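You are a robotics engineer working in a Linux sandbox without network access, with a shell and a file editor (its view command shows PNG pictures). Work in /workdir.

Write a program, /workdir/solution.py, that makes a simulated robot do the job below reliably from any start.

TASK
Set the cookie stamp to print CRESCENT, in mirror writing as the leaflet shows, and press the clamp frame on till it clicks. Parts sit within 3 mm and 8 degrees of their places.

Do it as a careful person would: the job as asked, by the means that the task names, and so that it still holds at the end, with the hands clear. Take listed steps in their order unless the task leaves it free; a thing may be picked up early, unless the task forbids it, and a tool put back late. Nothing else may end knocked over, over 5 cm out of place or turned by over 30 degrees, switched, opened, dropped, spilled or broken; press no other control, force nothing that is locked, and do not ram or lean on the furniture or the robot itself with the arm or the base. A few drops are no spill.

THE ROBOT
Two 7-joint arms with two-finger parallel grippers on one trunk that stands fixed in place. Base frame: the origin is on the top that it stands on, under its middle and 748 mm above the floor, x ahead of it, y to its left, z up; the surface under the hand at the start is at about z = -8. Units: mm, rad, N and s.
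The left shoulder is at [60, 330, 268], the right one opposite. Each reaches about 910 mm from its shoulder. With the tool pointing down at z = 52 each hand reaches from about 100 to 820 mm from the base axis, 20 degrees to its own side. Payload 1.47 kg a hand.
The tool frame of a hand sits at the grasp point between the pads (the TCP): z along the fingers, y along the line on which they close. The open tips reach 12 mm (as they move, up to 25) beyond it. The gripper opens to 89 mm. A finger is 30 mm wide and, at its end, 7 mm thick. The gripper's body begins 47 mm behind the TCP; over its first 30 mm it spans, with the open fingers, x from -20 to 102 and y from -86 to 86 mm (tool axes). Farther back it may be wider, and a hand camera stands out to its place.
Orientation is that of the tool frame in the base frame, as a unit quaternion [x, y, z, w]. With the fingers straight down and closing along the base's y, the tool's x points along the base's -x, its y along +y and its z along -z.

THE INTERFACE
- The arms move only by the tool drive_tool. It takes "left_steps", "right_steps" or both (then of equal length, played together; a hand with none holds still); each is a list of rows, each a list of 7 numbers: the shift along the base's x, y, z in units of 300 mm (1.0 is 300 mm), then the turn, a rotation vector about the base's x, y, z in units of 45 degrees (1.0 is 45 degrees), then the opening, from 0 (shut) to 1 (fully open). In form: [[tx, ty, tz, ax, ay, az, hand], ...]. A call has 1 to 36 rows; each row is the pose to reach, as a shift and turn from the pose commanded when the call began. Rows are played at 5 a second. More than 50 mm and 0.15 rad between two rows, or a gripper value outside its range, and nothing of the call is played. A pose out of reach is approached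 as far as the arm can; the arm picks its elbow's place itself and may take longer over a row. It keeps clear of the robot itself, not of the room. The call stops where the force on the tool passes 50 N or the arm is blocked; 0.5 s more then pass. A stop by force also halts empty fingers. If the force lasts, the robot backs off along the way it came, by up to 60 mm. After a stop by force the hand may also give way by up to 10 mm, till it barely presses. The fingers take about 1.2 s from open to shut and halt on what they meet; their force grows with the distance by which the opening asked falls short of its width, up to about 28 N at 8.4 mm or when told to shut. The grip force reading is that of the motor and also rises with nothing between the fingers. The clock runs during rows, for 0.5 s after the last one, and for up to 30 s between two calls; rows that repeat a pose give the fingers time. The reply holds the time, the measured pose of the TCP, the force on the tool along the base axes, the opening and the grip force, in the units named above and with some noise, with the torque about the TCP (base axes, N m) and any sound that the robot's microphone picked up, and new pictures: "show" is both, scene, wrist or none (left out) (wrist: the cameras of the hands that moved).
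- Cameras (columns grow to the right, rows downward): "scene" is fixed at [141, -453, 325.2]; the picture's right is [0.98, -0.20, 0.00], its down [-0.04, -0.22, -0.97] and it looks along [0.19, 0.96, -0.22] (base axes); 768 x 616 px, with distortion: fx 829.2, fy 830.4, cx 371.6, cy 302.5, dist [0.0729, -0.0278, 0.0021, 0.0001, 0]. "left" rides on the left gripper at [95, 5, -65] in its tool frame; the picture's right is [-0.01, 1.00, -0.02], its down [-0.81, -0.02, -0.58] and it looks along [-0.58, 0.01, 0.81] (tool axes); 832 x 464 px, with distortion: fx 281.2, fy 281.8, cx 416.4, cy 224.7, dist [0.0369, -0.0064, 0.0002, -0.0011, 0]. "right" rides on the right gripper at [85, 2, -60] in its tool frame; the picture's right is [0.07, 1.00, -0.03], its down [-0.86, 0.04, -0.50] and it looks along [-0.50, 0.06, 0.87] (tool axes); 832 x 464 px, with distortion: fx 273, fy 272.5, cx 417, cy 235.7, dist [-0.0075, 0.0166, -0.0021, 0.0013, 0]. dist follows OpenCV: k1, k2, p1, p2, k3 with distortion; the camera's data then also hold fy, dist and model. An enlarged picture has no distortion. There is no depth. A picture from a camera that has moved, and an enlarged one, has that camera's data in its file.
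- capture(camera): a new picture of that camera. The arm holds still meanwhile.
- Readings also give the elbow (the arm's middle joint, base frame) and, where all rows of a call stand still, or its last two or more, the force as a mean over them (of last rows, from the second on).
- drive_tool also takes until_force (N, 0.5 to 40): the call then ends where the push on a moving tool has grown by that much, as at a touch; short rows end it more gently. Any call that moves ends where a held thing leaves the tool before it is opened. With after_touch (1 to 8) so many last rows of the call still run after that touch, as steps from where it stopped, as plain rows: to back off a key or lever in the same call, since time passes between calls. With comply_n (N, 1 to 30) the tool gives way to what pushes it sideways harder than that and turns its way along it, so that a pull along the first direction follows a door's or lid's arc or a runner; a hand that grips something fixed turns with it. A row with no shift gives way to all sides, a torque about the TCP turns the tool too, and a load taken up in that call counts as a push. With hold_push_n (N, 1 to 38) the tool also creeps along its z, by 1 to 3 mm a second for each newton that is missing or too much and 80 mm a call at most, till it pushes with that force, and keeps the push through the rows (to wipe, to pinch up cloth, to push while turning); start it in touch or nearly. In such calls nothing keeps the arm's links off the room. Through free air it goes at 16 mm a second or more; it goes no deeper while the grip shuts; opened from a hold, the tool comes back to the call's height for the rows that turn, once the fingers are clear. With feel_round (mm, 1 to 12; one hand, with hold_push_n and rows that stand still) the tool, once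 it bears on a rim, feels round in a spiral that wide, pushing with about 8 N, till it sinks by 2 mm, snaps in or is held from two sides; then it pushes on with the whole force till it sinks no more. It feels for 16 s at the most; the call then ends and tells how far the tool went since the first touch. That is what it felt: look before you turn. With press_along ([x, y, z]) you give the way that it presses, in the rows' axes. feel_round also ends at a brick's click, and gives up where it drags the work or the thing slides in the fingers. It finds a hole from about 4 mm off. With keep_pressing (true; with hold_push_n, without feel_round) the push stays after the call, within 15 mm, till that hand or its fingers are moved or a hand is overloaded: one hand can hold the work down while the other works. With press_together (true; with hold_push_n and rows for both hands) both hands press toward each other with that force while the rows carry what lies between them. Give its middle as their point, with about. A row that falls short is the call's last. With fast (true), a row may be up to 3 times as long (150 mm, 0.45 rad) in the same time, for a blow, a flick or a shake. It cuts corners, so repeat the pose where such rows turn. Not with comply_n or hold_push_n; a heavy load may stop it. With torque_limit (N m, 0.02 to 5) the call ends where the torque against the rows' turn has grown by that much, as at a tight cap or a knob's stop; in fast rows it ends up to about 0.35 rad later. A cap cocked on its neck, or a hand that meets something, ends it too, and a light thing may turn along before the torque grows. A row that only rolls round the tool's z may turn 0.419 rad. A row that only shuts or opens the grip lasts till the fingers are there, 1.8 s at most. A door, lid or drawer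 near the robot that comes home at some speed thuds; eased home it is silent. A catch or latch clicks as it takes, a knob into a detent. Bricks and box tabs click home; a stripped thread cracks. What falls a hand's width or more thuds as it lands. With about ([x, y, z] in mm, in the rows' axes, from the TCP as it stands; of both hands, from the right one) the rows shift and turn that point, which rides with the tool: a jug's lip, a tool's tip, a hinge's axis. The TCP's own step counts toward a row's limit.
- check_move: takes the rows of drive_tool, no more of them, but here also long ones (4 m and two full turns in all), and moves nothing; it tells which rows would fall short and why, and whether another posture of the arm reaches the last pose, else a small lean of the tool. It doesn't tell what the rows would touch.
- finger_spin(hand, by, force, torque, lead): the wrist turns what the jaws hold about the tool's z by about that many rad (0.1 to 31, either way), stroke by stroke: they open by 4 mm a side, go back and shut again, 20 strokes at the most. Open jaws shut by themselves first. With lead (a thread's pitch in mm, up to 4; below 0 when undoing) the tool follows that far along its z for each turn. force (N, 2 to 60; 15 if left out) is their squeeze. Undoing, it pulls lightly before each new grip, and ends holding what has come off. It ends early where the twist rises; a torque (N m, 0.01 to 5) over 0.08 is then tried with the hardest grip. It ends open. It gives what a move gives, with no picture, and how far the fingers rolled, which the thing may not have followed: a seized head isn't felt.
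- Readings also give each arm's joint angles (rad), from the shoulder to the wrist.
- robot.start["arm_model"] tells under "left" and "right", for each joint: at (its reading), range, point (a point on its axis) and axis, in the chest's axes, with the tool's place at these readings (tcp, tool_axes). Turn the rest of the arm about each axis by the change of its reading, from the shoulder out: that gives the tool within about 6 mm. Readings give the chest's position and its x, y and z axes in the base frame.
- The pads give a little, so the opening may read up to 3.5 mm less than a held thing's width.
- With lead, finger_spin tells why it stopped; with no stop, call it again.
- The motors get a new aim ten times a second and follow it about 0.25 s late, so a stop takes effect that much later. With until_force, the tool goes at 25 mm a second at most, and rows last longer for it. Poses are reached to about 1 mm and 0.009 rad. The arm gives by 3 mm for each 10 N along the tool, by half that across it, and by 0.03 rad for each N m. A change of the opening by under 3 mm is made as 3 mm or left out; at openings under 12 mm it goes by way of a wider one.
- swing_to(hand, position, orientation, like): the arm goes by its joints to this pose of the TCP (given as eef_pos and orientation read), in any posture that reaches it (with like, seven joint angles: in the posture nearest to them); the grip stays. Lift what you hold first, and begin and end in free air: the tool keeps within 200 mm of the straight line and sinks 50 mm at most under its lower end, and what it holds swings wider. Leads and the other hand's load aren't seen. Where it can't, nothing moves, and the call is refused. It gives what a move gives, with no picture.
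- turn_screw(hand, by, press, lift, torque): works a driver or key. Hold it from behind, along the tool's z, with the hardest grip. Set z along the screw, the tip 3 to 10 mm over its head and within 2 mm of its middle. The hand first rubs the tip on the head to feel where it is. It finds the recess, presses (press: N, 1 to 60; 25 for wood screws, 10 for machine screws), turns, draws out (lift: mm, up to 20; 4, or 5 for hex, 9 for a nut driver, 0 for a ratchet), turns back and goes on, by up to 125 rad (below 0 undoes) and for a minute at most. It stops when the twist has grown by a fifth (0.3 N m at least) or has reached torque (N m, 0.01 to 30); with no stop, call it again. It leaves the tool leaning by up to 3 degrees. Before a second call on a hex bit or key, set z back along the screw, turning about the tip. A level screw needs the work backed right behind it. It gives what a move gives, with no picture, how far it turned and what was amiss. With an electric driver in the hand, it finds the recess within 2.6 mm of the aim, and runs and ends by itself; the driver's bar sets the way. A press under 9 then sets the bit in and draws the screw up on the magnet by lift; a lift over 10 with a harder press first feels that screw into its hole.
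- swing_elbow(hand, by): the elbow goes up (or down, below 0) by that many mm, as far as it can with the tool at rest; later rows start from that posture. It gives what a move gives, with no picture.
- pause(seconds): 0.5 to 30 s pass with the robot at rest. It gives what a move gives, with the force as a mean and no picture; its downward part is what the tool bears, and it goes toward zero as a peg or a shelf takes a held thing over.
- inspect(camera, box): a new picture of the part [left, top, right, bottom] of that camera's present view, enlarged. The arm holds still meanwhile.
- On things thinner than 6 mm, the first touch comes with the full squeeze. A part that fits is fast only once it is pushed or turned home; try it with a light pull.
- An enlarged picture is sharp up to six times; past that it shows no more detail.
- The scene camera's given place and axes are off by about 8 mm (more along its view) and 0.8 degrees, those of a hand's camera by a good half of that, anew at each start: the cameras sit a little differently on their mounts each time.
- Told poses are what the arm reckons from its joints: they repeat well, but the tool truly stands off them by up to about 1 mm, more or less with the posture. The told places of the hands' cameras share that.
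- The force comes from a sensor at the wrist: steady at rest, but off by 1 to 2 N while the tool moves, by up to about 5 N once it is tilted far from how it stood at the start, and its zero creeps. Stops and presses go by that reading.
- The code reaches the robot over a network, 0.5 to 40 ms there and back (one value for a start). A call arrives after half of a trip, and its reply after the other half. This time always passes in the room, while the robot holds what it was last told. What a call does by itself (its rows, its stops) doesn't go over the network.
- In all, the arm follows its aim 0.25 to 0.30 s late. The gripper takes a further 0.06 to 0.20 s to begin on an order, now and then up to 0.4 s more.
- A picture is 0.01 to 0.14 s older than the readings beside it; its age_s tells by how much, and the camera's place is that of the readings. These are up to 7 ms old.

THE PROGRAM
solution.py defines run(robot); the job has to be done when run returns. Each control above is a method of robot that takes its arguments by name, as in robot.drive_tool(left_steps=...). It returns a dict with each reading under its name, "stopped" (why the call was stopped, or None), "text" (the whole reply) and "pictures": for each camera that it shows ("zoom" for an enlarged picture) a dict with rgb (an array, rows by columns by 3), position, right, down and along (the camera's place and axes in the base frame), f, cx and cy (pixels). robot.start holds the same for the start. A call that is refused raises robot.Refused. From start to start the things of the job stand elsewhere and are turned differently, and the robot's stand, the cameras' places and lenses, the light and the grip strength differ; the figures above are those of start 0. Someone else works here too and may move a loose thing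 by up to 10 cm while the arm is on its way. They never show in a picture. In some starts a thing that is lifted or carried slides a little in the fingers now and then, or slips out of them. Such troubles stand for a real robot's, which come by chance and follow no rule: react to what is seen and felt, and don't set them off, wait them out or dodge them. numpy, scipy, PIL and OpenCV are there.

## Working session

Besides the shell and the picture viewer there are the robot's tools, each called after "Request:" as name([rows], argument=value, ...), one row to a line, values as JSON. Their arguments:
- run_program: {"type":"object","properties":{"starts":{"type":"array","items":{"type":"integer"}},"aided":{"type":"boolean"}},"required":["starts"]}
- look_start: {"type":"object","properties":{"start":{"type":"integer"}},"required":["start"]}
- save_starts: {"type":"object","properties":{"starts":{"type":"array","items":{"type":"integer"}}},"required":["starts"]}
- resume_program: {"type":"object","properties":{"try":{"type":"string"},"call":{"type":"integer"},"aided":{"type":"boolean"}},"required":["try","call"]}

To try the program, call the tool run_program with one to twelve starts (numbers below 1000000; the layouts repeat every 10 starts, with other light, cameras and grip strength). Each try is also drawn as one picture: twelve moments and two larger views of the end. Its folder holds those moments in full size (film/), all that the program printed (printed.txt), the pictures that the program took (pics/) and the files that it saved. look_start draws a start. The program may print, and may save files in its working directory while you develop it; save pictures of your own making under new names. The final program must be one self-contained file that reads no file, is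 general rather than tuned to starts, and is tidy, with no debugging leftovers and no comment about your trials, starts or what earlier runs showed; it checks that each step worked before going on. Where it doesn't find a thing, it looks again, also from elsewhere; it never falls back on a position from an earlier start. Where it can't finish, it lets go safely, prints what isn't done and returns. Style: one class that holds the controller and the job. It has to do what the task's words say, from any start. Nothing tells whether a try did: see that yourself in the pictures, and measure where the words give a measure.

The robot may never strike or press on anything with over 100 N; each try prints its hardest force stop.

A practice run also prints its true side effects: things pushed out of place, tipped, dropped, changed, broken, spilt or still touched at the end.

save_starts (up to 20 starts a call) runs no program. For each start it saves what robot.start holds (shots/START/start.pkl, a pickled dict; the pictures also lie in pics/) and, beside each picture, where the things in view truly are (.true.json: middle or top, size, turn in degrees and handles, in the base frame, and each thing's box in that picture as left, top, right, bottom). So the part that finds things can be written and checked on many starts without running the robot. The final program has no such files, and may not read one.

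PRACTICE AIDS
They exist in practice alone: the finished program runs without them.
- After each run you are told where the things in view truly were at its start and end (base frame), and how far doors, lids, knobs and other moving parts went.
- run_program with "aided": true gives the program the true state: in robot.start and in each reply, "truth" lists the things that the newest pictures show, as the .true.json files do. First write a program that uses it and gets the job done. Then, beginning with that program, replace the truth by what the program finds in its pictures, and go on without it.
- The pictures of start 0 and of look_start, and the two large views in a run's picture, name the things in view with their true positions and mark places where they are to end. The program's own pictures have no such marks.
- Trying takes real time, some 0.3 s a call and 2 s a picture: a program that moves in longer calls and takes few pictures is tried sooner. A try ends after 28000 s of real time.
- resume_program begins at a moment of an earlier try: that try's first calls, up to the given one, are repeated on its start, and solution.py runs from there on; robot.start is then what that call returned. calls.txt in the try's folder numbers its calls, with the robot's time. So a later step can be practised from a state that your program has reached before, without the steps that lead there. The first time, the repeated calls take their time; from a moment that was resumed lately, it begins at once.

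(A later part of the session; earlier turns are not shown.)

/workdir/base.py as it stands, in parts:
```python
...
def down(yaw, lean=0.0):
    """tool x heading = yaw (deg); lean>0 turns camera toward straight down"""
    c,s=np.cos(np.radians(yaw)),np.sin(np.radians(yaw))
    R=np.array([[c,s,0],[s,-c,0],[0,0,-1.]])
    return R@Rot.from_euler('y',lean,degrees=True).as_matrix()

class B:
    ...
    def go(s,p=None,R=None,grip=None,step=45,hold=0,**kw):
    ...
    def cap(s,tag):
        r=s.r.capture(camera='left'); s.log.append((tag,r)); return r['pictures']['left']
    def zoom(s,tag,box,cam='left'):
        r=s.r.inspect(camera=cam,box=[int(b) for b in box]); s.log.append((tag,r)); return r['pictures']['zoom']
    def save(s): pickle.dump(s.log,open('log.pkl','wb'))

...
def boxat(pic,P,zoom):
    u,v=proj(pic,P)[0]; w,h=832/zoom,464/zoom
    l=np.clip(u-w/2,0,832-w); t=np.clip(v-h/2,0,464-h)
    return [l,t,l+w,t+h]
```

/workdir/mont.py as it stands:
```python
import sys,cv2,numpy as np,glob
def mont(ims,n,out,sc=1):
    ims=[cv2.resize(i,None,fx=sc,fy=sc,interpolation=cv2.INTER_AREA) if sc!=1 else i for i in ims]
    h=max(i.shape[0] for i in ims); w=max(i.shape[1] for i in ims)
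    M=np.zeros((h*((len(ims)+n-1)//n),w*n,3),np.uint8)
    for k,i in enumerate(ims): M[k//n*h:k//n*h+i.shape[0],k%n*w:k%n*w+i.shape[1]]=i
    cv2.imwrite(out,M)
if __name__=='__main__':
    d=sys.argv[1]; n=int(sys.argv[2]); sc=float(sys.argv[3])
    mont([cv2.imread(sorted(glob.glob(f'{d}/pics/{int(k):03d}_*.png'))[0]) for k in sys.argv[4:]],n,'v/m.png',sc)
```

View /workdir/v/m.png

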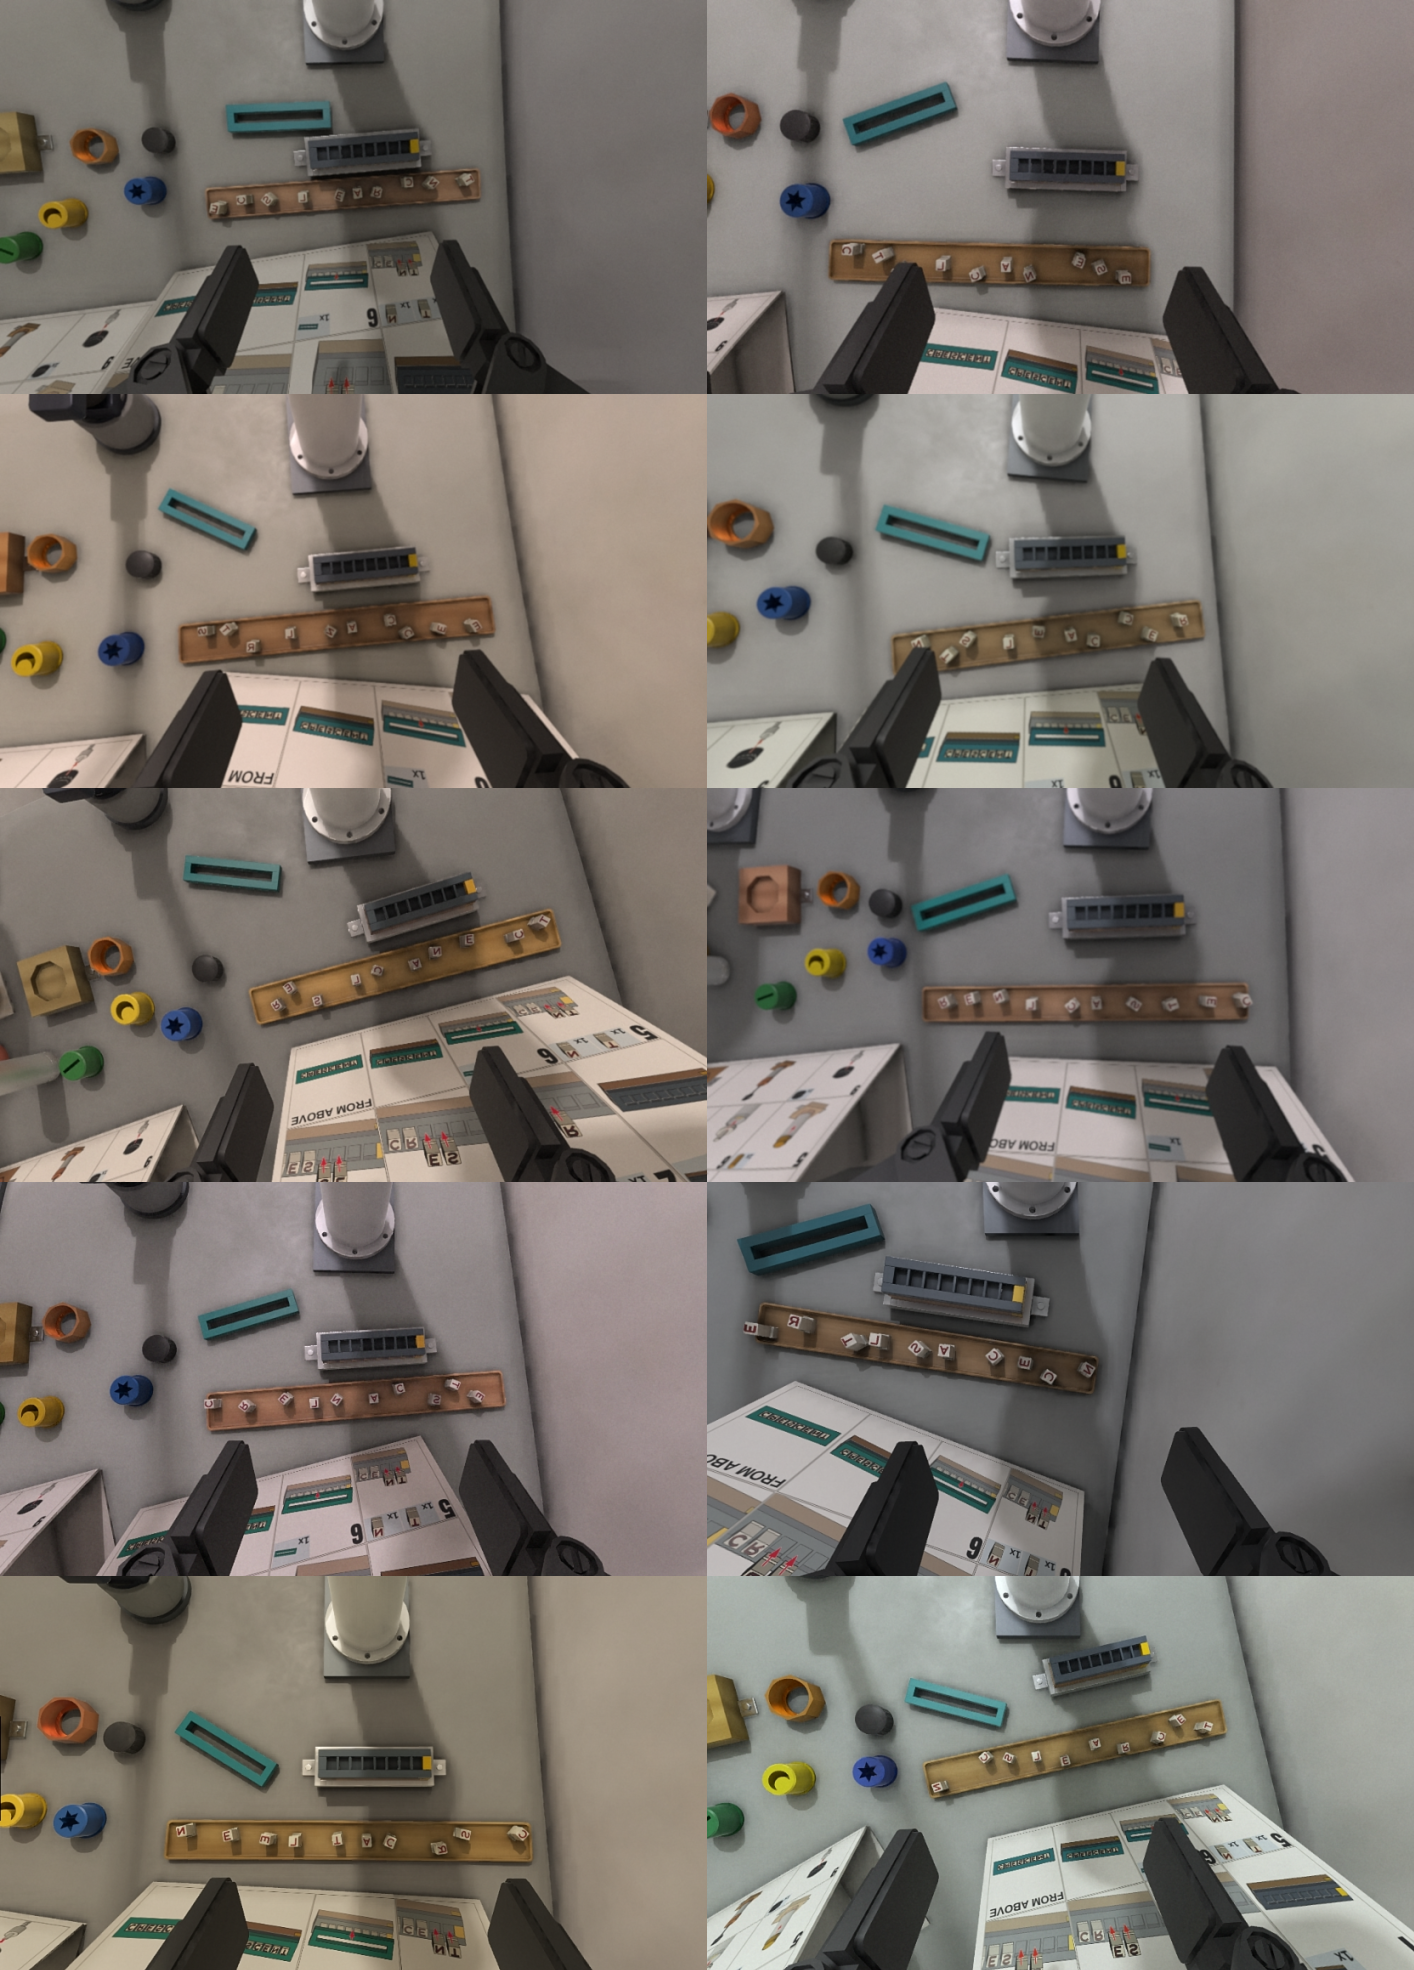

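```bash
cd /workdir; grep -h stopped runs/006_start*/go.txt | cut -c180-; cat > dev.py <<'E'
import json,glob,cv2,numpy as np,pickle
from mont import mont
np.set_printoptions(suppress=True,precision=2,linewidth=200)
def loadpic(path):
    p=json.load(open(path[:-4]+'.json'))
    p={k:(np.array(v) if isinstance(v,list) else v) for k,v in p.items()}
    p['rgb']=cv2.imread(path)[...,::-1].copy(); return p
def project(p,P):
    d=np.asarray(P,float)-p['position']; z=d@p['along']; x=d@p['right']/z; y=d@p['down']/z
    if 'dist' in p:
        k1,k2,p1,p2,k3=p['dist']; r=x*x+y*y; g=1+k1*r+k2*r*r
        x,y=x*g+2*p1*x*y+p2*(r+2*x*x),y*g+p1*(r+2*y*y)+2*p2*x*y
    return np.stack([p['cx']+p['f']*x,p['cy']+p.get('fy',p['f'])*y],-1)
def rect(p,x0,x1,y0,y1,z,res):
    X,Y=np.meshgrid(np.arange(x0,x1,res),np.arange(y0,y1,res),indexing='ij')
    uv=project(p,np.stack([X,Y,X*0+z],-1)).astype(np.float32)
    return cv2.remap(p['rgb'],uv[...,0],uv[...,1],cv2.INTER_CUBIC)
E
python3 - <<'E'
from dev import *
ims=[]
for s in range(10):
    p=loadpic(f'runs/006_start{s}/pics/002_left.png')
    im=rect(p,40,480,380,740,-8,1.0)
    g=np.log(im.astype(float).mean(2)+5).astype(np.float32)
    ridge=cv2.GaussianBlur(g,(0,0),12)-cv2.GaussianBlur(g,(0,0),2)
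    best=[]
    xs=np.arange(40,340)
    for a in np.arange(-25,25,.25):
        for y in range(20,340):
            ys=np.round(y-(xs-260)*np.tan(np.radians(-a))).astype(int).clip(0,359)
            best.append((np.percentile(ridge[xs,ys],25),a,y+380))
    best.sort(reverse=True)
    sec=[b for b in best[:3000] if abs(b[2]-best[0][2])>20][:1]
    print(s,best[0],sec,p['f'],p['position'])
    ims.append(im[...,::-1])
mont(ims,5,'v/m.png',0.8)
for s in range(20):
    st=pickle.load(open(f'shots/{s}/start.pkl','rb')); p=st['pictures']['left']
    print(s,(p['position']-st['left_eef_pos'])*[-1,1,-1],p['along']*[-1,1,-1],p['f'],st['left_joint angles'],st['right_eef_pos'])
E
```

```text
 (left hand): the arm was blocked (forearm on something outside); the commanded pose is now the measured one
0 (np.float32(0.29829), np.float64(3.25), 603) [(np.float32(0.03967023), np.float64(18.0), 456)] 281.2 [336.  335.4 406.5]
1 (np.float32(0.34963775), np.float64(0.0), 600) [(np.float32(0.017159939), np.float64(9.5), 428)] 339.1 [340.9 333.2 397.3]
2 (np.float32(0.27437663), np.float64(0.75), 623) [(np.float32(0.021915317), np.float64(16.5), 453)] 301.4 [338.7 336.5 401.6]
3 (np.float32(0.30147636), np.float64(6.0), 616) [(np.float32(0.026235938), np.float64(19.75), 463)] 309.0 [341.9 327.8 397.6]
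4 (np.float32(0.27176583), np.float64(11.25), 672) [(np.float32(-0.015917778), np.float64(-24.75), 716)] 325.3 [338.5 328.3 406.5]
5 (np.float32(0.25357163), np.float64(4.25), 610) [(np.float32(0.009364963), np.float64(18.25), 462)] 321.9 [338.1 328.8 405.5]
6 (np.float32(0.27034938), np.float64(4.0), 602) [(np.float32(-0.0011504889), np.float64(-9.5), 691)] 317.8 [339.6 327.8 401.5]
7 (np.float32(0.34612715), np.float64(-9.75), 464) [(np.float32(0.049711466), np.float64(6.75), 406)] 342.2 [342. 325. 402.]
8 (np.float32(0.2627014), np.float64(1.0), 594) [(np.float32(0.036005974), np.float64(17.0), 451)] 326.5 [340.1 331.8 403.4]
9 (np.float32(0.27136505), np.float64(13.5), 689) [(np.float32(-0.0046304464), np.float64(12.0), 623)] 298.1 [343.2 328.6 398.1]
0 [ 94.5   5.  -65.2] [-0.58  0.01  0.81] 281.2 [-1.035, -0.342, 0.553, 2.224, 0.19, 1.218, 2.567] [390.3, 29.9, 330.7]
1 [ 85.9   2.6 -60.5] [-0.51  0.04  0.86] 339.1 [-0.864, -0.557, 0.483, 2.182, 0.25, 1.466, 2.67] [455.2, 85.6, 245.3]
2 [ 89.8   6.5 -62.9] [-0.45  0.01  0.89] 301.4 [-0.927, -0.311, 0.354, 2.07, 0.108, 1.365, 2.531] [462.2, 4.7, 275.0]
3 [ 85.6  -1.6 -61.2] [-0.48  0.07  0.88] 309.0 [-0.951, -0.38, 0.471, 2.047, 0.171, 1.438, 2.611] [454.8, 85.3, 269.2]
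4 [ 92.7  -2.2 -65.9] [-0.57 -0.06  0.82] 325.3 [-0.904, -0.646, 0.445, 2.244, 0.264, 1.497, 2.583] [388.5, 50.6, 291.8]
5 [ 92.7  -0.6 -65.9] [-0.53 -0.05  0.85] 321.9 [-1.005, -0.431, 0.379, 2.208, 0.159, 1.34, 2.445] [462.6, 23.9, 353.1]
6 [ 89.1  -1.7 -62.6] [-0.44  0.03  0.9 ] 317.8 [-0.901, -0.459, 0.438, 2.11, 0.19, 1.456, 2.616] [388.9, 40.2, 304.2]
7 [ 87.5  -4.9 -64.8] [-0.55  0.06  0.83] 342.2 [-0.71, -0.997, 0.368, 2.616, 0.309, 1.494, 2.613] [462.2, 21.9, 305.9]
8 [ 89.9   1.5 -64.9] [-0.45  0.    0.89] 326.5 [-1.283, -0.4, 0.784, 2.164, 0.291, 1.278, 2.519] [462.7, 7.0, 341.7]
9 [ 84.2  -1.  -62.5] [-0.56  0.06  0.83] 298.1 [-1.072, -0.422, 0.436, 2.176, 0.178, 1.356, 2.435] [389.0, 45.6, 309.2]
10 [ 89.7   0.1 -64.5] [-0.47 -0.06  0.88] 350.8 [-0.862, -0.524, 0.445, 2.176, 0.22, 1.449, 2.642] [389.5, 35.0, 315.5]
11 [ 90.    5.5 -62.7] [-0.5  -0.02  0.87] 332.9 [-1.175, -0.417, 0.592, 2.189, 0.236, 1.311, 2.456] [457.8, 68.5, 269.1]
12 [ 92.9   5.7 -60.4] [-0.53  0.03  0.85] 308.1 [-0.759, -0.387, 0.169, 2.107, 0.065, 1.417, 2.529] [388.9, 43.1, 347.5]
13 [ 86.7   0.6 -60.9] [-0.55  0.02  0.84] 320.3 [-0.997, -0.382, 0.424, 2.086, 0.155, 1.407, 2.515] [387.8, 49.6, 284.0]
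14 [ 82.5  -2.7 -59.9] [-0.56 -0.02  0.83] 275.8 [-1.114, -0.391, 0.478, 2.063, 0.178, 1.429, 2.45] [462.4, 24.1, 300.0]
15 [ 85.6   0.7 -65.7] [-0.58  0.03  0.81] 338.2 [-0.77, -0.382, 0.197, 2.175, 0.075, 1.344, 2.539] [388.6, 52.0, 284.7]
16 [ 85.9  -0.9 -64.9] [-0.5   0.04  0.86] 332.9 [-0.908, -0.387, 0.511, 2.147, 0.192, 1.342, 2.669] [463.3, 5.2, 343.9]
17 [ 90.2   6.8 -65. ] [-0.55  0.03  0.83] 322.2 [-1.08, -1.122, 0.546, 2.52, 0.49, 1.663, 2.37] [459.5, 55.2, 267.5]
18 [ 89.9   3.5 -65.9] [-0.51 -0.02  0.86] 352.2 [-0.92, -0.948, 0.391, 2.564, 0.316, 1.494, 2.431] [387.3, 57.5, 324.0]
19 [ 92.7  -0.3 -64.9] [-0.55  0.    0.84] 336.3 [-1.002, -0.408, 0.386, 2.201, 0.155, 1.325, 2.461] [462.5, 7.8, 244.4]
```

View /workdir/v/m.png

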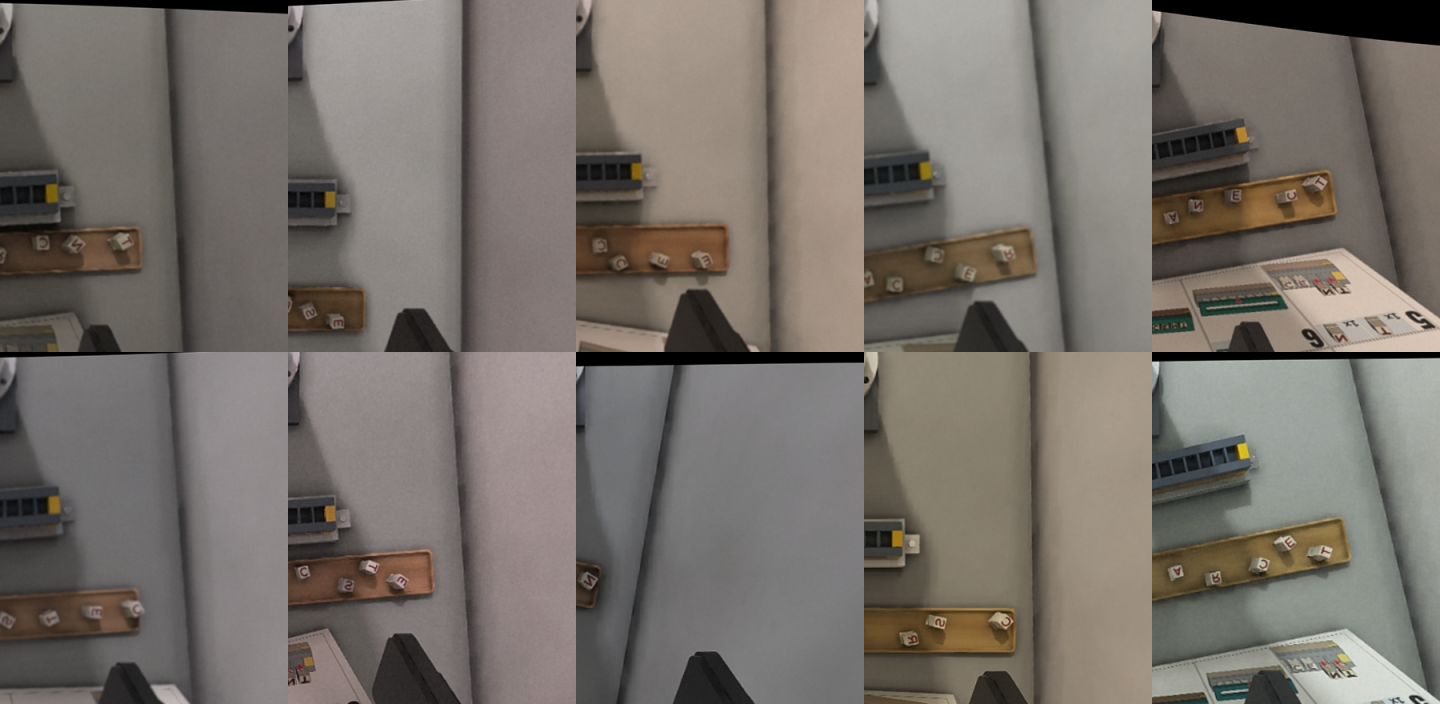

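```bash
cd /workdir; cat > kin.py <<'E'
class Arm:
    def __init__(s,start,side='left'):
        m=start['arm_model'][side]
        A=np.array(start['chest axes']).T; o=np.array(start['chest position'])
        s.at=np.array(m['at']); s.lo,s.hi=np.array(m['range']).T
        s.pt=np.array(m['point'])@A.T+o; s.ax=np.array(m['axis'])@A.T; s.ax/=np.linalg.norm(s.ax,axis=1)[:,None]
        s.tcp=A@m['tcp']+o; s.R=A@np.array(m['tool_axes']).T
    def fk(s,q):
        Rs=Rot.from_rotvec(s.ax*(np.array(q)-s.at)[:,None]).as_matrix()
        R=np.eye(3); t=np.zeros(3); P=[];X=[]
        for Ri,p,a in zip(Rs,s.pt,s.ax):
            P.append(R@p+t); X.append(R@a)
            t=t+R@(p-Ri@p); R=R@Ri
        return R@s.tcp+t,R@s.R,np.array(P),np.array(X)
    def ik(s,p,R,q,q3):
        q=np.array(q,float); q[2]=q3; free=[0,1,3,4,5,6]
        for i in range(60):
            t,Rt,P,X=s.fk(q)
            e=np.r_[(p-t)/300,Rot.from_matrix(R@Rt.T).as_rotvec()]
            if np.abs(e).max()<1e-4: return q
            J=np.c_[np.cross(X,t-P)/300,X].T[:,free]
            d=np.linalg.solve(J.T@J+1e-4*np.eye(6),J.T@e)
            q[free]+=d*min(1,0.4/np.abs(d).max())
E
cat base.py kin.py > solution.py; cat >> solution.py <<'E'
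def run(robot):
    b=B(robot); A=Arm(robot.start)
    def sw(p,R,q3):
        q=A.ik(np.array(p,float),R,b.last['left_joint angles'],q3)
        try:
            b.last=robot.swing_to(hand='left',position=[float(x) for x in p],orientation=Rot.from_matrix(R).as_quat().tolist(),like=q.tolist())
            print(p,np.round(q,2),'->',b.last['t'],b.p,np.round(b.last['left_joint angles'],2),b.last['stopped'],b.last['text'][:80].replace('\n',' '))
        except robot.Refused as e: print(p,np.round(q,2),'refused',e)
    def rcap():
        r=robot.capture(camera='right'); b.log.append(('r',dict(r,state={k:v for k,v in b.last.items() if k not in('pictures','truth')}))); return r['pictures']['right']
    def rz(pic,P,z):
        b.zoom('rz',boxat(pic,P,z),'right'); b.log[-1][1]['state']={k:v for k,v in b.last.items() if k not in('pictures','truth')}
    # right camera looking along +y
    Rr=down(-90,-40)
    r=robot.swing_to(hand='right',position=[300,0,300],orientation=Rot.from_matrix(Rr).as_quat().tolist()); print(r['right_joint angles'],r['t'])
    sw([350,400,260],down(135),0.6)
    sw([330,350,200],down(90),0.6)
    b.go(grip=15,hold=6)
    pic=rcap(); rz(pic,b.p+[0,0,40],2.5)
    sw([330,350,200],down(0),0.6)
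    pic=rcap(); rz(pic,b.p+[30,0,40],2.5); rz(pic,b.p+[0,0,0],6)
    b.go(grip=88.7,hold=6);rz(pic,b.p+[0,0,0],6)
    sw([330,350,200],down(90),0.6);pic=rcap(); rz(pic,b.p+[0,0,40],2.5)
    b.go(grip=23,hold=6);rz(pic,b.p+[0,0,0],6)
    sw([330,350,200],down(0),0.6)
    sw([330,350,200],down(-90),0.6)
    sw([300,480,120],down(-90),0.6); pic=b.cap('wall')
    sw([300,400,120],down(0),0.8)
    sw([300,400,120],down(100),0.8); pic=b.cap('x')
    print([t for t in b.log[-1][1]['truth'] if t['name']=='stamp block'])
    sw([260,400,80],down(100),1.1)
    sw([225,400,70],down(100),1.3)
    sw([210,380,70],down(100),1.5)
    sw([205,370,70],down(100),1.6); robot.pause(seconds=5)
    b.save()
E
```

```text
(no output)
```

Request:
run_program(starts=[9], aided=true)

```text
start 9: the program ran to its end; ended at 43 s after 29 calls; force stops 0; side effects: none; picture: runs/007_start9/film.png
truly, at the start (base frame, mm): letter c block middle [302.0, 511.0, 6.0], turned 71.0 degrees; letter r block middle [317.0, 455.0, 6.0], turned -79.0 degrees; letter e block middle [277.0, 542.0, 6.0], turned -49.0 degrees; letter s block middle [328.0, 279.0, 6.0], turned -28.0 degrees; letter c block middle [326.0, 244.0, 6.0], turned 42.0 degrees; letter e block middle [334.0, 364.0, 6.0], turned -78.0 degrees; letter n block middle [367.0, 176.0, 6.0], turned 17.0 degrees; letter t block middle [288.0, 585.0, 6.0], turned 159.0 degrees; clamp frame middle [242.0, 201.0, -4.0], turned -106.0 degrees; leaflet middle [503.0, 448.0, 113.0], turned -79.0 degrees; star die middle [342.0, 83.0, 5.0], turned -84.0 degrees; crescent die middle [349.0, -33.0, 5.0], turned -50.0 degrees; letter a block middle [310.0, 411.0, 6.0], turned -76.0 degrees; leaflet middle [594.0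, -64.0, 113.0], turned -61.0 degrees; hand wheel middle [266.0, 82.0, 1.0], turned -36.0 degrees; letter tray middle [314.0, 388.0, -5.0], turned -79.0 degrees
truly, at the end (base frame, mm): letter c block middle [302.0, 511.0, 6.0], turned 71.0 degrees; letter r block middle [317.0, 455.0, 6.0], turned -79.0 degrees; letter e block middle [277.0, 542.0, 6.0], turned -49.0 degrees; letter s block middle [328.0, 279.0, 6.0], turned -28.0 degrees; letter c block middle [326.0, 244.0, 6.0], turned 42.0 degrees; letter e block middle [334.0, 364.0, 6.0], turned -78.0 degrees; letter n block middle [367.0, 176.0, 6.0], turned 17.0 degrees; letter t block middle [288.0, 585.0, 6.0], turned 159.0 degrees; clamp frame middle [242.0, 201.0, -4.0], turned -106.0 degrees; stamp block middle [189.0, 418.0, 12.0], turned -78.0 degrees; letter a block middle [310.0, 411.0, 6.0], turned -76.0 degrees; letter tray middle [314.0, 388.0, -5.0], turned -79.0 degrees; letter l block middle [327.0, 320.0, 6.0], turned 101.0 degrees; leaflet middle [503.0, 448.0, 113.0], turned -79.0 degrees; crescent die middle [349.0, -33.0, 5.0], turned -50.0 degrees; hand wheel middle [266.0, 82.0, 1.0], turned -36.0 degrees
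, 2.697, 0.443, 1.22, 1.084] None
[330, 350, 200] [-0.77 -0.84  0.6   2.69  0.46  1.23 -0.5 ] -> 13.7 [329.9 350.  200.6] [-0.74 -0.83  0.58  2.7   0.44  1.23 -0.48] None t: 13.7 left_eef_pos: [329.9, 350.0, 200.6] left_orientation: [1.0, 0.0, 0.0, 0.
go None -> 16.9 [330.2, 350.1, 200.0] rerr None F [0.1, 0.0, -0.2] w 88.9 0.1 [-0.735, -0.829, 0.576, 2.695, 0.442, 1.222, -0.482] None
[330, 350, 200] [-0.77 -0.84  0.6   2.69  0.46  1.23  1.07] -> 19.5 [330.2 350.3 199.8] [-0.74 -0.83  0.58  2.7   0.44  1.22  1.08] None t: 19.5 left_eef_pos: [330.2, 350.3, 199.8] left_orientation: [0.708, 0.706, 0.0
go None -> 22.5 [330.2, 350.4, 199.6] rerr None F [-0.1, 0.0, -0.1] w 23.0 0.0 [-0.738, -0.831, 0.578, 2.698, 0.445, 1.22, 1.084] None
[330, 350, 200] [-0.77 -0.84  0.6   2.69  0.46  1.23 -0.5 ] -> 25.0 [330.4 350.  200. ] [-0.73 -0.83  0.57  2.7   0.44  1.22 -0.48] None t: 25.0 left_eef_pos: [330.4, 350.0, 200.0] left_orientation: [1.0, -0.001, 0.0,
[330, 350, 200] [-0.77 -0.84  0.6   2.69  0.46  1.23 -2.07] -> 27.5 [330.1 349.7 199.7] [-0.69 -0.81  0.54  2.7   0.41  1.21 -2.02] None t: 27.5 left_eef_pos: [330.1, 349.7, 199.7] left_orientation: [0.708, -0.706, 0.
[300, 480, 120] [-1.12 -0.58  0.6   2.82  0.42  0.86 -2.45] -> 28.7 [299.9 479.7 119.5] [-1.05 -0.55  0.53  2.82  0.37  0.84 -2.41] None t: 28.7 left_eef_pos: [299.9, 479.7, 119.5] left_orientation: [0.708, -0.706, 0.
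[300, 400, 120] [-1.02 -0.86  0.8   2.89  0.68  1.05 -0.81] -> 31.2 [300.2 400.  120. ] [-1.06 -0.89  0.84  2.89  0.72  1.07 -0.84] None t: 31.2 left_eef_pos: [300.2, 400.0, 120.0] left_orientation: [1.0, 0.002, 0.001
[300, 400, 120] [-1.02 -0.86  0.8   2.89  0.68  1.05  0.93] -> 34.0 [300.2 400.2 120.3] [-0.98 -0.84  0.77  2.9   0.65  1.02  0.96] None t: 34.0 left_eef_pos: [300.2, 400.2, 120.3] left_orientation: [0.643, 0.766, 0.0
[{'name': 'stamp block', 'centre': [189.0, 418.0, 12.0], 'size': [146.0, 37.0, 35.0], 'yaw': -78.0, 'tilt': 0, 'foot_top_z': [-5.0, 30.0]}]
[260, 400, 80] [-1.2  -1.21  1.1   3.02  1.06  1.26  0.66] refused it found no way there; nothing moved
[225, 400, 70] [-1.31 -1.83  1.3   3.1   1.31  1.84  0.48] refused it found no way there; nothing moved
[210, 380, 70] [-1.32 -2.77  1.5   3.13  1.52  2.77  0.44] refused it found no way there; nothing moved
[205, 370, 70] [-1.22 -3.    1.6   3.15  1.54  3.    0.46] -> 37.2 [204.8 369.9  69.5] [ 0.69 -0.39 -0.72  2.87  2.69 -0.62 -1.01] None t: 37.2 left_eef_pos: [204.8, 369.9, 69.5] left_orientation: [0.641, 0.767, 0.00
```

```bash
cd /workdir; head -4 runs/007_start9/printed.txt | cut -c1-220; python3 - <<'E'
from dev import *
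L=pickle.load(open('runs/007_start9/log.pkl','rb'))
ims=[list(r['pictures'].values())[0]['rgb'][::-1,::-1,::-1] for t,r in L]
print([t for t,r in L])
f=sorted(glob.glob('runs/007_start9/film/*'))
print(f[-3:])
last=cv2.imread([x for x in f if x.endswith('png') or x.endswith('jpg')][-1])
mont([ims[i] for i in (0,1,3,4,7,8,9)]+[cv2.resize(last[50:460,50:500],None,fx=1.13,fy=1.13)],2,'v/m.png',0.9)
E
```

```text
[0.175, -0.646, 0.443, 2.525, 1.021, 1.028, 1.677] 5.2
[350, 400, 260] [-1.02 -0.78  0.6   2.48  0.42  1.37  1.7 ] -> 6.8 [350.  399.6 259.6] [-0.99 -0.77  0.58  2.48  0.4   1.35  1.72] None t: 6.8 left_eef_pos: [350.0, 399.6, 259.6] left_orientation: [0.381, 0.925, 0.00
[330, 350, 200] [-0.77 -0.84  0.6   2.69  0.46  1.23  1.07] -> 8.2 [330.  350.  199.8] [-0.74 -0.83  0.57  2.7   0.44  1.22  1.08] None t: 8.2 left_eef_pos: [330.0, 350.0, 199.8] left_orientation: [0.708, 0.706, -0.0
go None -> 11.2 [330.1, 350.0, 199.7] rerr None F [0.2, 0.1, 0.1] w 14.8 0.2 [-0.733, -0.829, 0.572, 2.697, 0.443, 1.22, 1.084] None
['r', 'rz', 'r', 'rz', 'rz', 'rz', 'r', 'rz', 'rz', 'wall', 'x']
['runs/007_start9/film/09_43s.png', 'runs/007_start9/film/10_43s.png', 'runs/007_start9/film/11_43s.png']
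```

View /workdir/v/m.png

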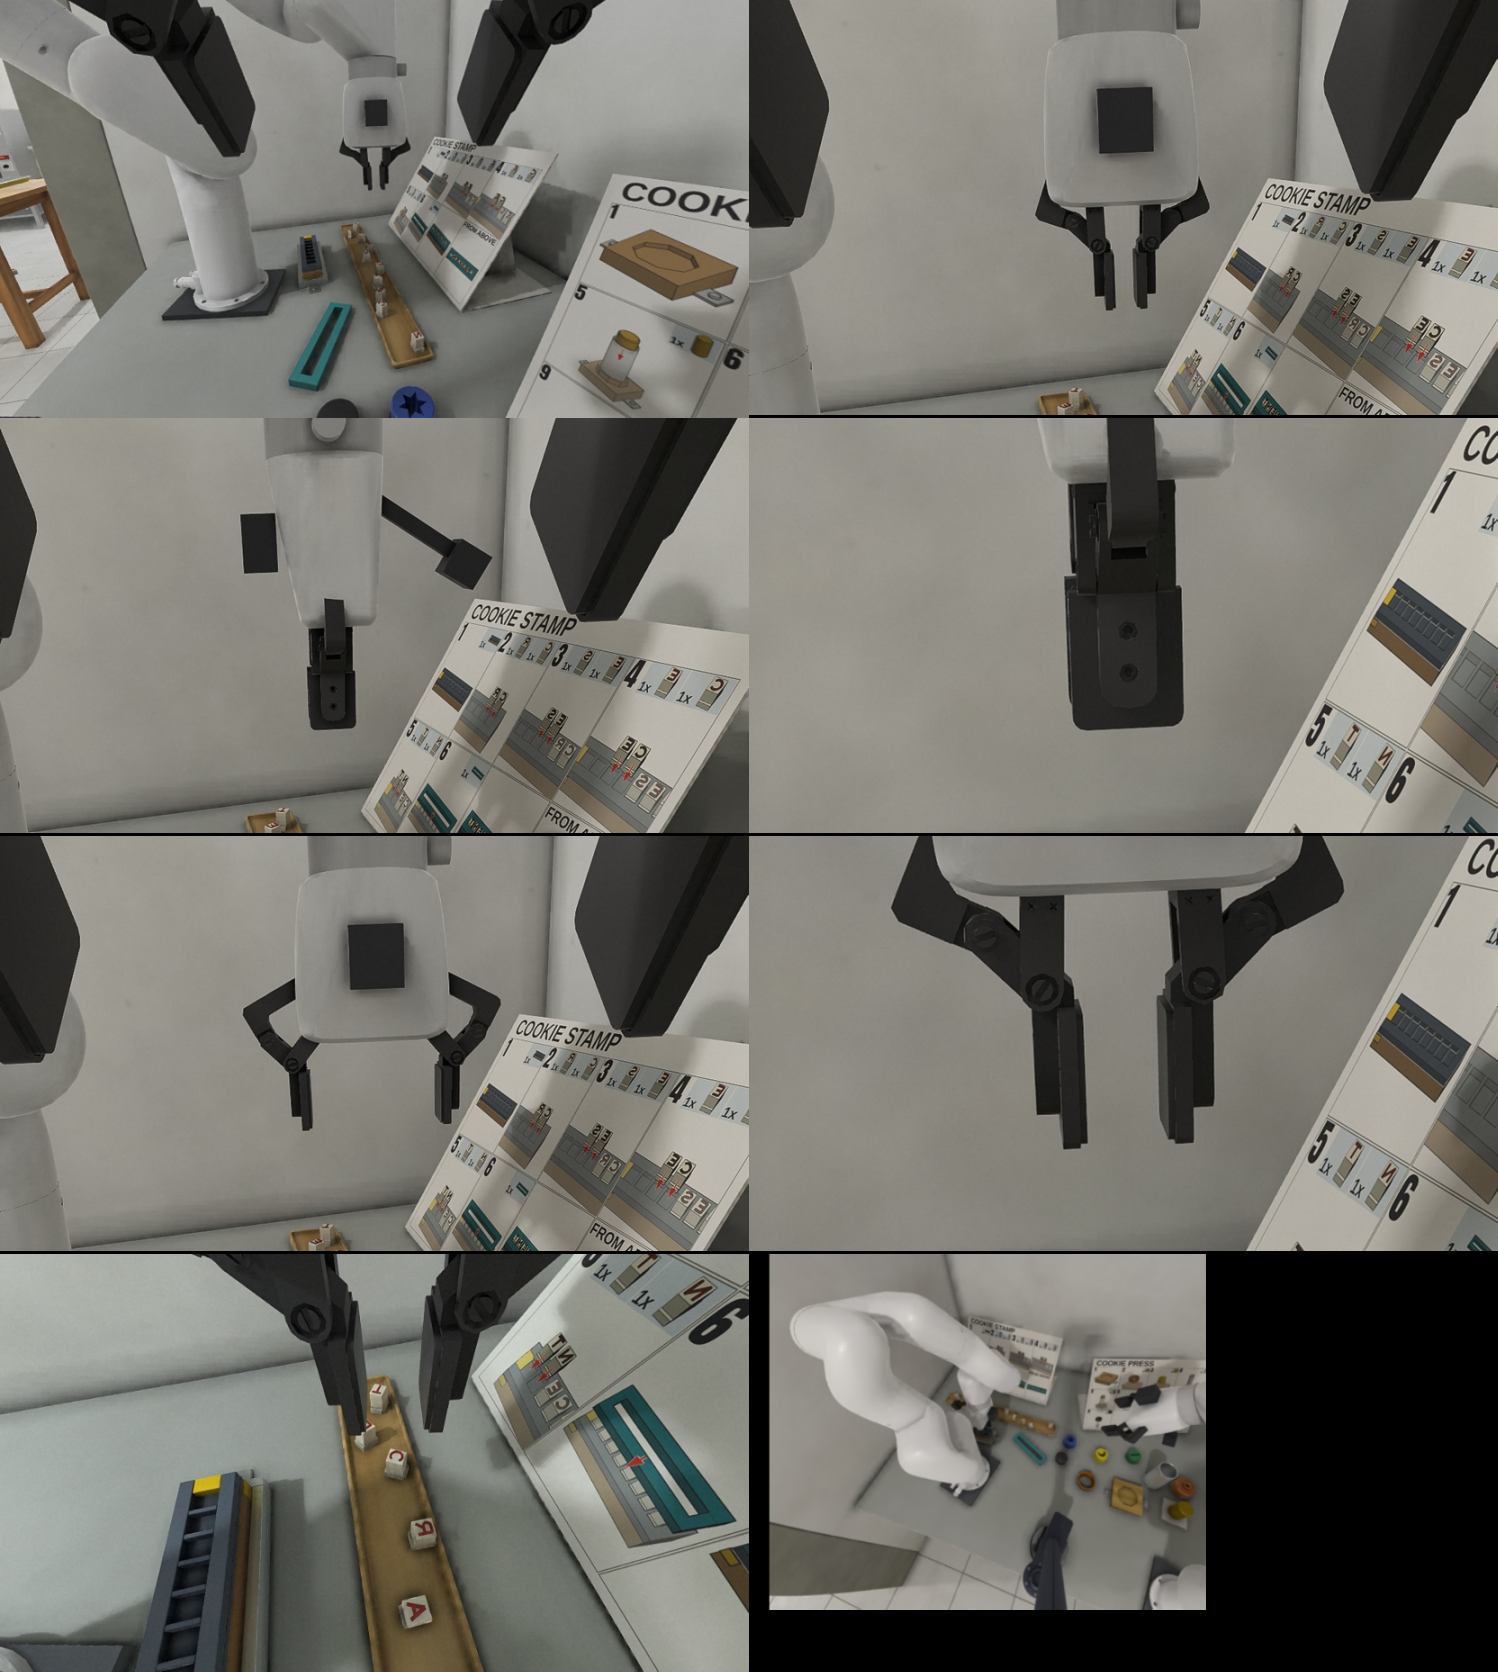

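```bash
cd /workdir; cat >> dev.py <<'E'
def onplane(p,uv,pt,n):
    d=p['along']+p['right']*(uv[0]-p['cx'])/p['f']+p['down']*(uv[1]-p['cy'])/p['f']
    return p['position']+d*((np.array(pt)-p['position'])@n)/(d@n)
E
cat base.py kin.py > kk.py; python3 - <<'E'
from dev import *
from kk import *
L=pickle.load(open('runs/007_start9/log.pkl','rb'))
def m(i,cell,pts,yoff=0):
    p=L[i][1]['pictures']['zoom']; t=np.array(L[i][1]['state']['left_eef_pos']); h,w=p['rgb'].shape[:2]
    for u,v in pts:
        uv=(w-1-(u-749*(cell%2))/.9,h-1-(v-418*(cell//2))/.9)
        print(i,(u,v),(onplane(p,uv,t+[0,yoff,0],np.array([0,1,0]))-t)[[0,2]])
m(3,2,[(332,729),(491,558),(472,589),(241,515),(244,573),(266,460),(382,460),(300,620),(375,620),(328,425)])
m(8,5,[(1063,1148),(1087,1143),(1169,1140),(1193,1141),(1036,1113),(1214,1104),(892,907),(1343,888),(1023,990),(1222,985)])
m(7,4,[(296,1000),(446,1000),(451,850),(244,1012),(500,1000),(311,1128),(438,1120)])
st=pickle.load(open('shots/0/start.pkl','rb')); A=Arm(st)
for q,y,a in (([0.316, -1.126, -1.251, 2.875, -1.143, 1.23, 1.62],672,11.25),([0.456, -0.822, 0.051, 2.922, 0.042, 1.044, -0.813],470,-9.75)):
    n=np.array([-np.sin(np.radians(a)),np.cos(np.radians(a)),0]); t,R,P,X=A.fk(q)
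    print('dist',(np.array([260,y,0])-P)@n,'axis.n',X@n)
def spheres(A,q):
    t,R,P,X=A.fk(q)
    return [(P[3]+55*X[3],50),(P[3]-55*X[3],50),(P[3]+65*X[3]+(P[5]+200*X[4]-P[3])*.4,45),(P[5]+180*X[4],45),(P[5]+50*X[5],40),(P[5]+50*X[5]+80*X[4],40),(P[5]-10*X[5],42),(t-R[:,2]*240,45)]
ims=[]
for s in (9,11,15,7):
    st=pickle.load(open(f'shots/{s}/start.pkl','rb')); p=st['pictures']['scene']; im=p['rgb'][...,::-1].copy()
    for side in('left','right'):
        for c,r in spheres(Arm(st,side),st[side+'_joint angles']):
            z=(c-p['position'])@p['along']
            if z>100: cv2.circle(im,tuple(project(p,c).astype(int).tolist()),int(r*p['f']/z),(0,0,255),1)
    ims.append(im[:400])
mont(ims,2,'v/m.png',0.8)
E
```

```text
3 (332, 729) [  1.08 -31.83]
3 (491, 558) [111.76  82.36]
3 (472, 589) [99.51 62.46]
3 (241, 515) [-54.48 114.97]
3 (244, 573) [-54.91  78.54]
3 (266, 460) [-36.42 147.43]
3 (382, 460) [ 37.97 145.34]
3 (300, 620) [-18.81  46.23]
3 (375, 620) [32.73 44.21]
3 (328, 425) [  3.76 166.64]
8 (1063, 1148) [-17.85 -30.92]
8 (1087, 1143) [-10.76 -29.74]
8 (1169, 1140) [ 13.37 -29.98]
8 (1193, 1141) [ 20.44 -30.62]
8 (1036, 1113) [-25.31 -20.02]
8 (1214, 1104) [ 26.76 -19.74]
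8 (892, 907) [-62.94  40.87]
8 (1343, 888) [63.96 41.09]
8 (1023, 990) [-27.47  16.06]
8 (1222, 985) [29.42 15.07]
7 (296, 1000) [-50.31  71.65]
7 (446, 1000) [50.82 67.95]
7 (451, 850) [ 53.57 160.39]
7 (244, 1012) [-85.51  65.14]
7 (500, 1000) [87.79 66.6 ]
7 (311, 1128) [-45.14 -16.56]
7 (438, 1120) [ 45.48 -14.9 ]
dist [296.21 296.21 166.51 126.6  138.3  138.3  156.67] axis.n [ 0.    0.87 -0.44  0.47  0.23  0.97  0.  ]
dist [171.69 171.69 111.15 123.72 225.6  225.6  247.82] axis.n [ 0.    0.96 -0.21  0.95  0.25  0.96 -0.  ]
```

View /workdir/v/m.png

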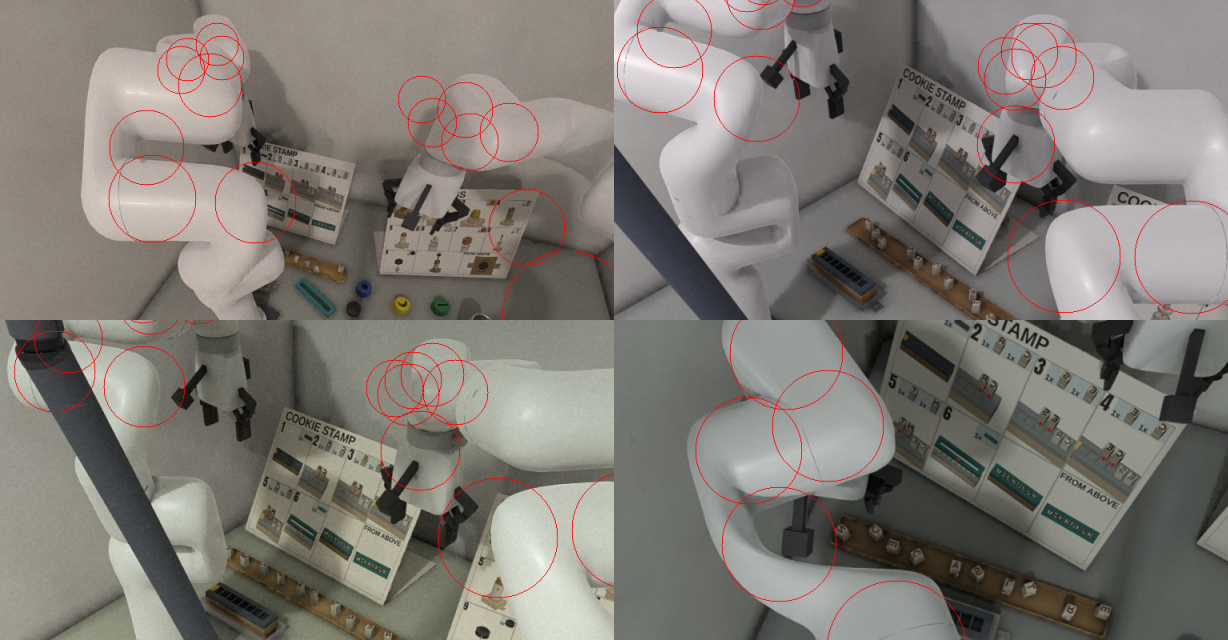

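```bash
cd /workdir; cat >> dev.py <<'E'
from scipy.spatial.transform import Rotation as Rot
from scipy.optimize import least_squares
def truth(s):
    d={}
    fs=glob.glob(f'shots/{s%10}/pics/*.true.json')+glob.glob(f'shots/{s%10+10}/pics/*.true.json')
    ts=[t for f in fs for t in json.load(open(f))['things']]
    for f in glob.glob(f'runs/00[67]_start{s%10}/log.pkl'):
        ts+=[t for _,r in pickle.load(open(f,'rb')) for t in r['truth']]
    if s%10==4: ts+=[dict(name='stamp block',centre=[225,417,13],size=[147,38,35],yaw=-79,foot_top_z=[-5,30]),dict(name='letter tray',centre=[310,386,-5],size=[456,57,9],yaw=-80,foot_top_z=[-9,0]),dict(name='letter l block',centre=[321,321,7],size=[12,17,24],yaw=100,foot_top_z=[-5,19])]
    out=[]
    for t in ts:
        if not any(o['name']==t['name'] and np.linalg.norm(np.subtract(o['centre'],t['centre']))<5 for o in out): out.append(t)
    return out
E
python3 - <<'E'
from dev import *
TR={s:truth(s) for s in range(10)}; pickle.dump(TR,open('TR.pkl','wb'))
CAL={}
for s in (0,1,2,3,5,6,7,8):
    L=pickle.load(open(f'runs/006_start{s}/log.pkl','rb'))
    wb=np.median(L[0][1]['pictures']['left']['rgb'][:200,100:550].reshape(-1,3),0); wb=wb/wb.mean()
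    let=[t for t in TR[s] if t['name'].endswith('block') and t['name'].startswith('letter')]
    P0=np.array([[*t['centre'][:2],t['foot_top_z'][1]-1] for t in let])
    V=[];obs=[]
    for t,r in L:
        if 'zoom' not in r['pictures']: continue
        p=r['pictures']['zoom']; im=cv2.GaussianBlur(p['rgb'].astype(np.float32),(0,0),.7)/wb+3
        red=np.log(im[...,0]/im[...,1])-np.log(im[...,1]/im[...,2]).clip(0)
        n,lab,st,cen=cv2.connectedComponentsWithStats((red>.33).astype(np.uint8))
        for i in range(1,n):
            x,y,w,h,a=st[i]
            if a<40 or x==0 or y==0 or x+w>=im.shape[1] or y+h>=im.shape[0]: continue
            q=onplane(p,cen[i],P0[0],np.array([0,0,1.])); d=np.linalg.norm(P0-q,axis=1)
            if d.min()<14: obs.append((len(V),d.argmin(),cen[i]))
        V.append(p)
    def corr(p,x):
        A=np.c_[p['right'],p['down'],p['along']]; B=A@Rot.from_rotvec(x[3:6]/1000).as_matrix()
        return dict(p,position=p['position']+A@x[:3],right=B[:,0],down=B[:,1],along=B[:,2])
    def res(x):
        C=[corr(p,x) for p in V]; P=x[6:].reshape(-1,3)
        return np.concatenate([(project(C[v],P[j])-uv)*((P[j]-C[v]['position'])@C[v]['along'])/C[v]['f'] for v,j,uv in obs]+[(P-P0).ravel()*1e-3])
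    r=least_squares(res,np.r_[np.zeros(6),P0.ravel()],loss='cauchy',f_scale=.4)
    print(s,wb,len(obs),r.x[:6],'mad',np.median(np.abs(r.fun[:2*len(obs)])).round(2),'vs truth',np.median(r.x[6:].reshape(-1,3)-P0,0))
    CAL[s]=r.x[:6]
pickle.dump(CAL,open('CAL.pkl','wb'))
E
cat >> dev.py <<'E'
def corr(p,x):
    A=np.c_[p['right'],p['down'],p['along']]; B=A@Rot.from_rotvec(x[3:6]/1000).as_matrix()
    return dict(p,position=p['position']+A@x[:3],right=B[:,0],down=B[:,1],along=B[:,2])
TR=pickle.load(open('TR.pkl','rb')); CAL=pickle.load(open('CAL.pkl','rb'))
def patch(p,c,yaw,w,h,res):
    a=np.radians(yaw); u=np.array([np.cos(a),np.sin(a),0]); v=np.array([-np.sin(a),np.cos(a),0])
    X,Y=np.meshgrid(np.arange(-w/2,w/2,res),-np.arange(-h/2,h/2,res))
    uv=project(p,np.array(c)+X[...,None]*u+Y[...,None]*v).astype(np.float32)
    return cv2.remap(p['rgb'],uv[...,0],uv[...,1],cv2.INTER_CUBIC)
E
```

```text
0 [1.04 1.01 0.95] 33 [  0.74   2.83  -4.56  12.8   -3.   -11.08] mad 0.1 vs truth [0.29 0.24 6.14]
1 [1.03 1.   0.98] 19 [-3.9  -1.23  0.87 -4.38  0.28 -4.96] mad 0.02 vs truth [0.51 1.04 0.27]
2 [1.09 1.   0.91] 28 [-4.62  8.79  1.23  0.99  3.26  3.47] mad 0.07 vs truth [-1.12  0.79  0.63]
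3 [1.02 1.01 0.97] 15 [   1.06    9.09  -11.28   25.22    6.93 -222.67] mad 0.0 vs truth [-1.62 20.1   4.29]
5 [1.01 0.99 1.01] 18 [ -8.29   0.99  -3.66   0.02   8.68 -10.  ] mad 0.01 vs truth [0.96 1.14 0.02]
6 [1.04 0.98 0.98] 30 [ -1.99   4.36  -7.7  -12.61   4.52   3.39] mad 0.09 vs truth [-0.05 -0.11 -1.96]
7 [1.   0.97 1.02] 24 [-0.57  2.37  3.93  0.06 12.06 -3.95] mad 0.04 vs truth [ 0.02  0.27 -0.52]
8 [1.09 1.02 0.89] 16 [  0.49  35.71  -0.79 116.28  -3.73 -87.82] mad 0.0 vs truth [-1.79  6.81  4.56]
```

```bash
cd /workdir; cat > g0.py <<'E'
from dev import *
x=CAL[0].copy(); x[:3]+=6.0*np.array([-.02,-.58,.81])
def Z(run): return [corr(r['pictures']['zoom'],x) for t,r in pickle.load(open(f'runs/{run}_start0/log.pkl','rb')) if 'zoom' in r['pictures']]
A,B,C=Z('002'),Z('003'),Z('006')
def grid(im,w,h,res,step):
    im=im.copy()
    for v in np.arange(-(w//2//step)*step,w/2,step):
        u=int(round((v+w/2)/res)); cv2.line(im,(u,0),(u,8),(255,255,0)); cv2.putText(im,str(int(v)),(u-8,20),0,.35,(255,255,0))
    return im
def gam(im,g=.5): return (255*(im/255.)**g).astype(np.uint8)
E
python3 - <<'E'
from g0 import *
rows=[gam(patch(p,[289,355,37],-87,190,56,.125)) for p in (A[2],A[4],C[5])]
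rows.append(gam(patch(A[6],[226,218,5],-89,190,56,.125)))
let=[t for t in TR[0] if t['name'].endswith('block') and t['name'].startswith('letter')]
L=[]
for t in let:
    c=np.array([*t['centre'][:2],22.]); best=None
    for p in A+B+C:
        uv=project(p,c); d=c-p['position']
        if 40<uv[0]<790 and 40<uv[1]<420:
            q=p['f']/(d@p['along'])*(d[2]/np.linalg.norm(d))**4
            if best is None or q>best[0]: best=q,p
    L.append(gam(patch(best[1],c,t['yaw'],19,19,19/304),.7))
rows+=[np.hstack(L[:5]),np.hstack(L[5:])]
cv2.imwrite('v/m.png',np.vstack(rows[:2]+rows[3:])[...,::-1])
E
```

```text
(no output)
```

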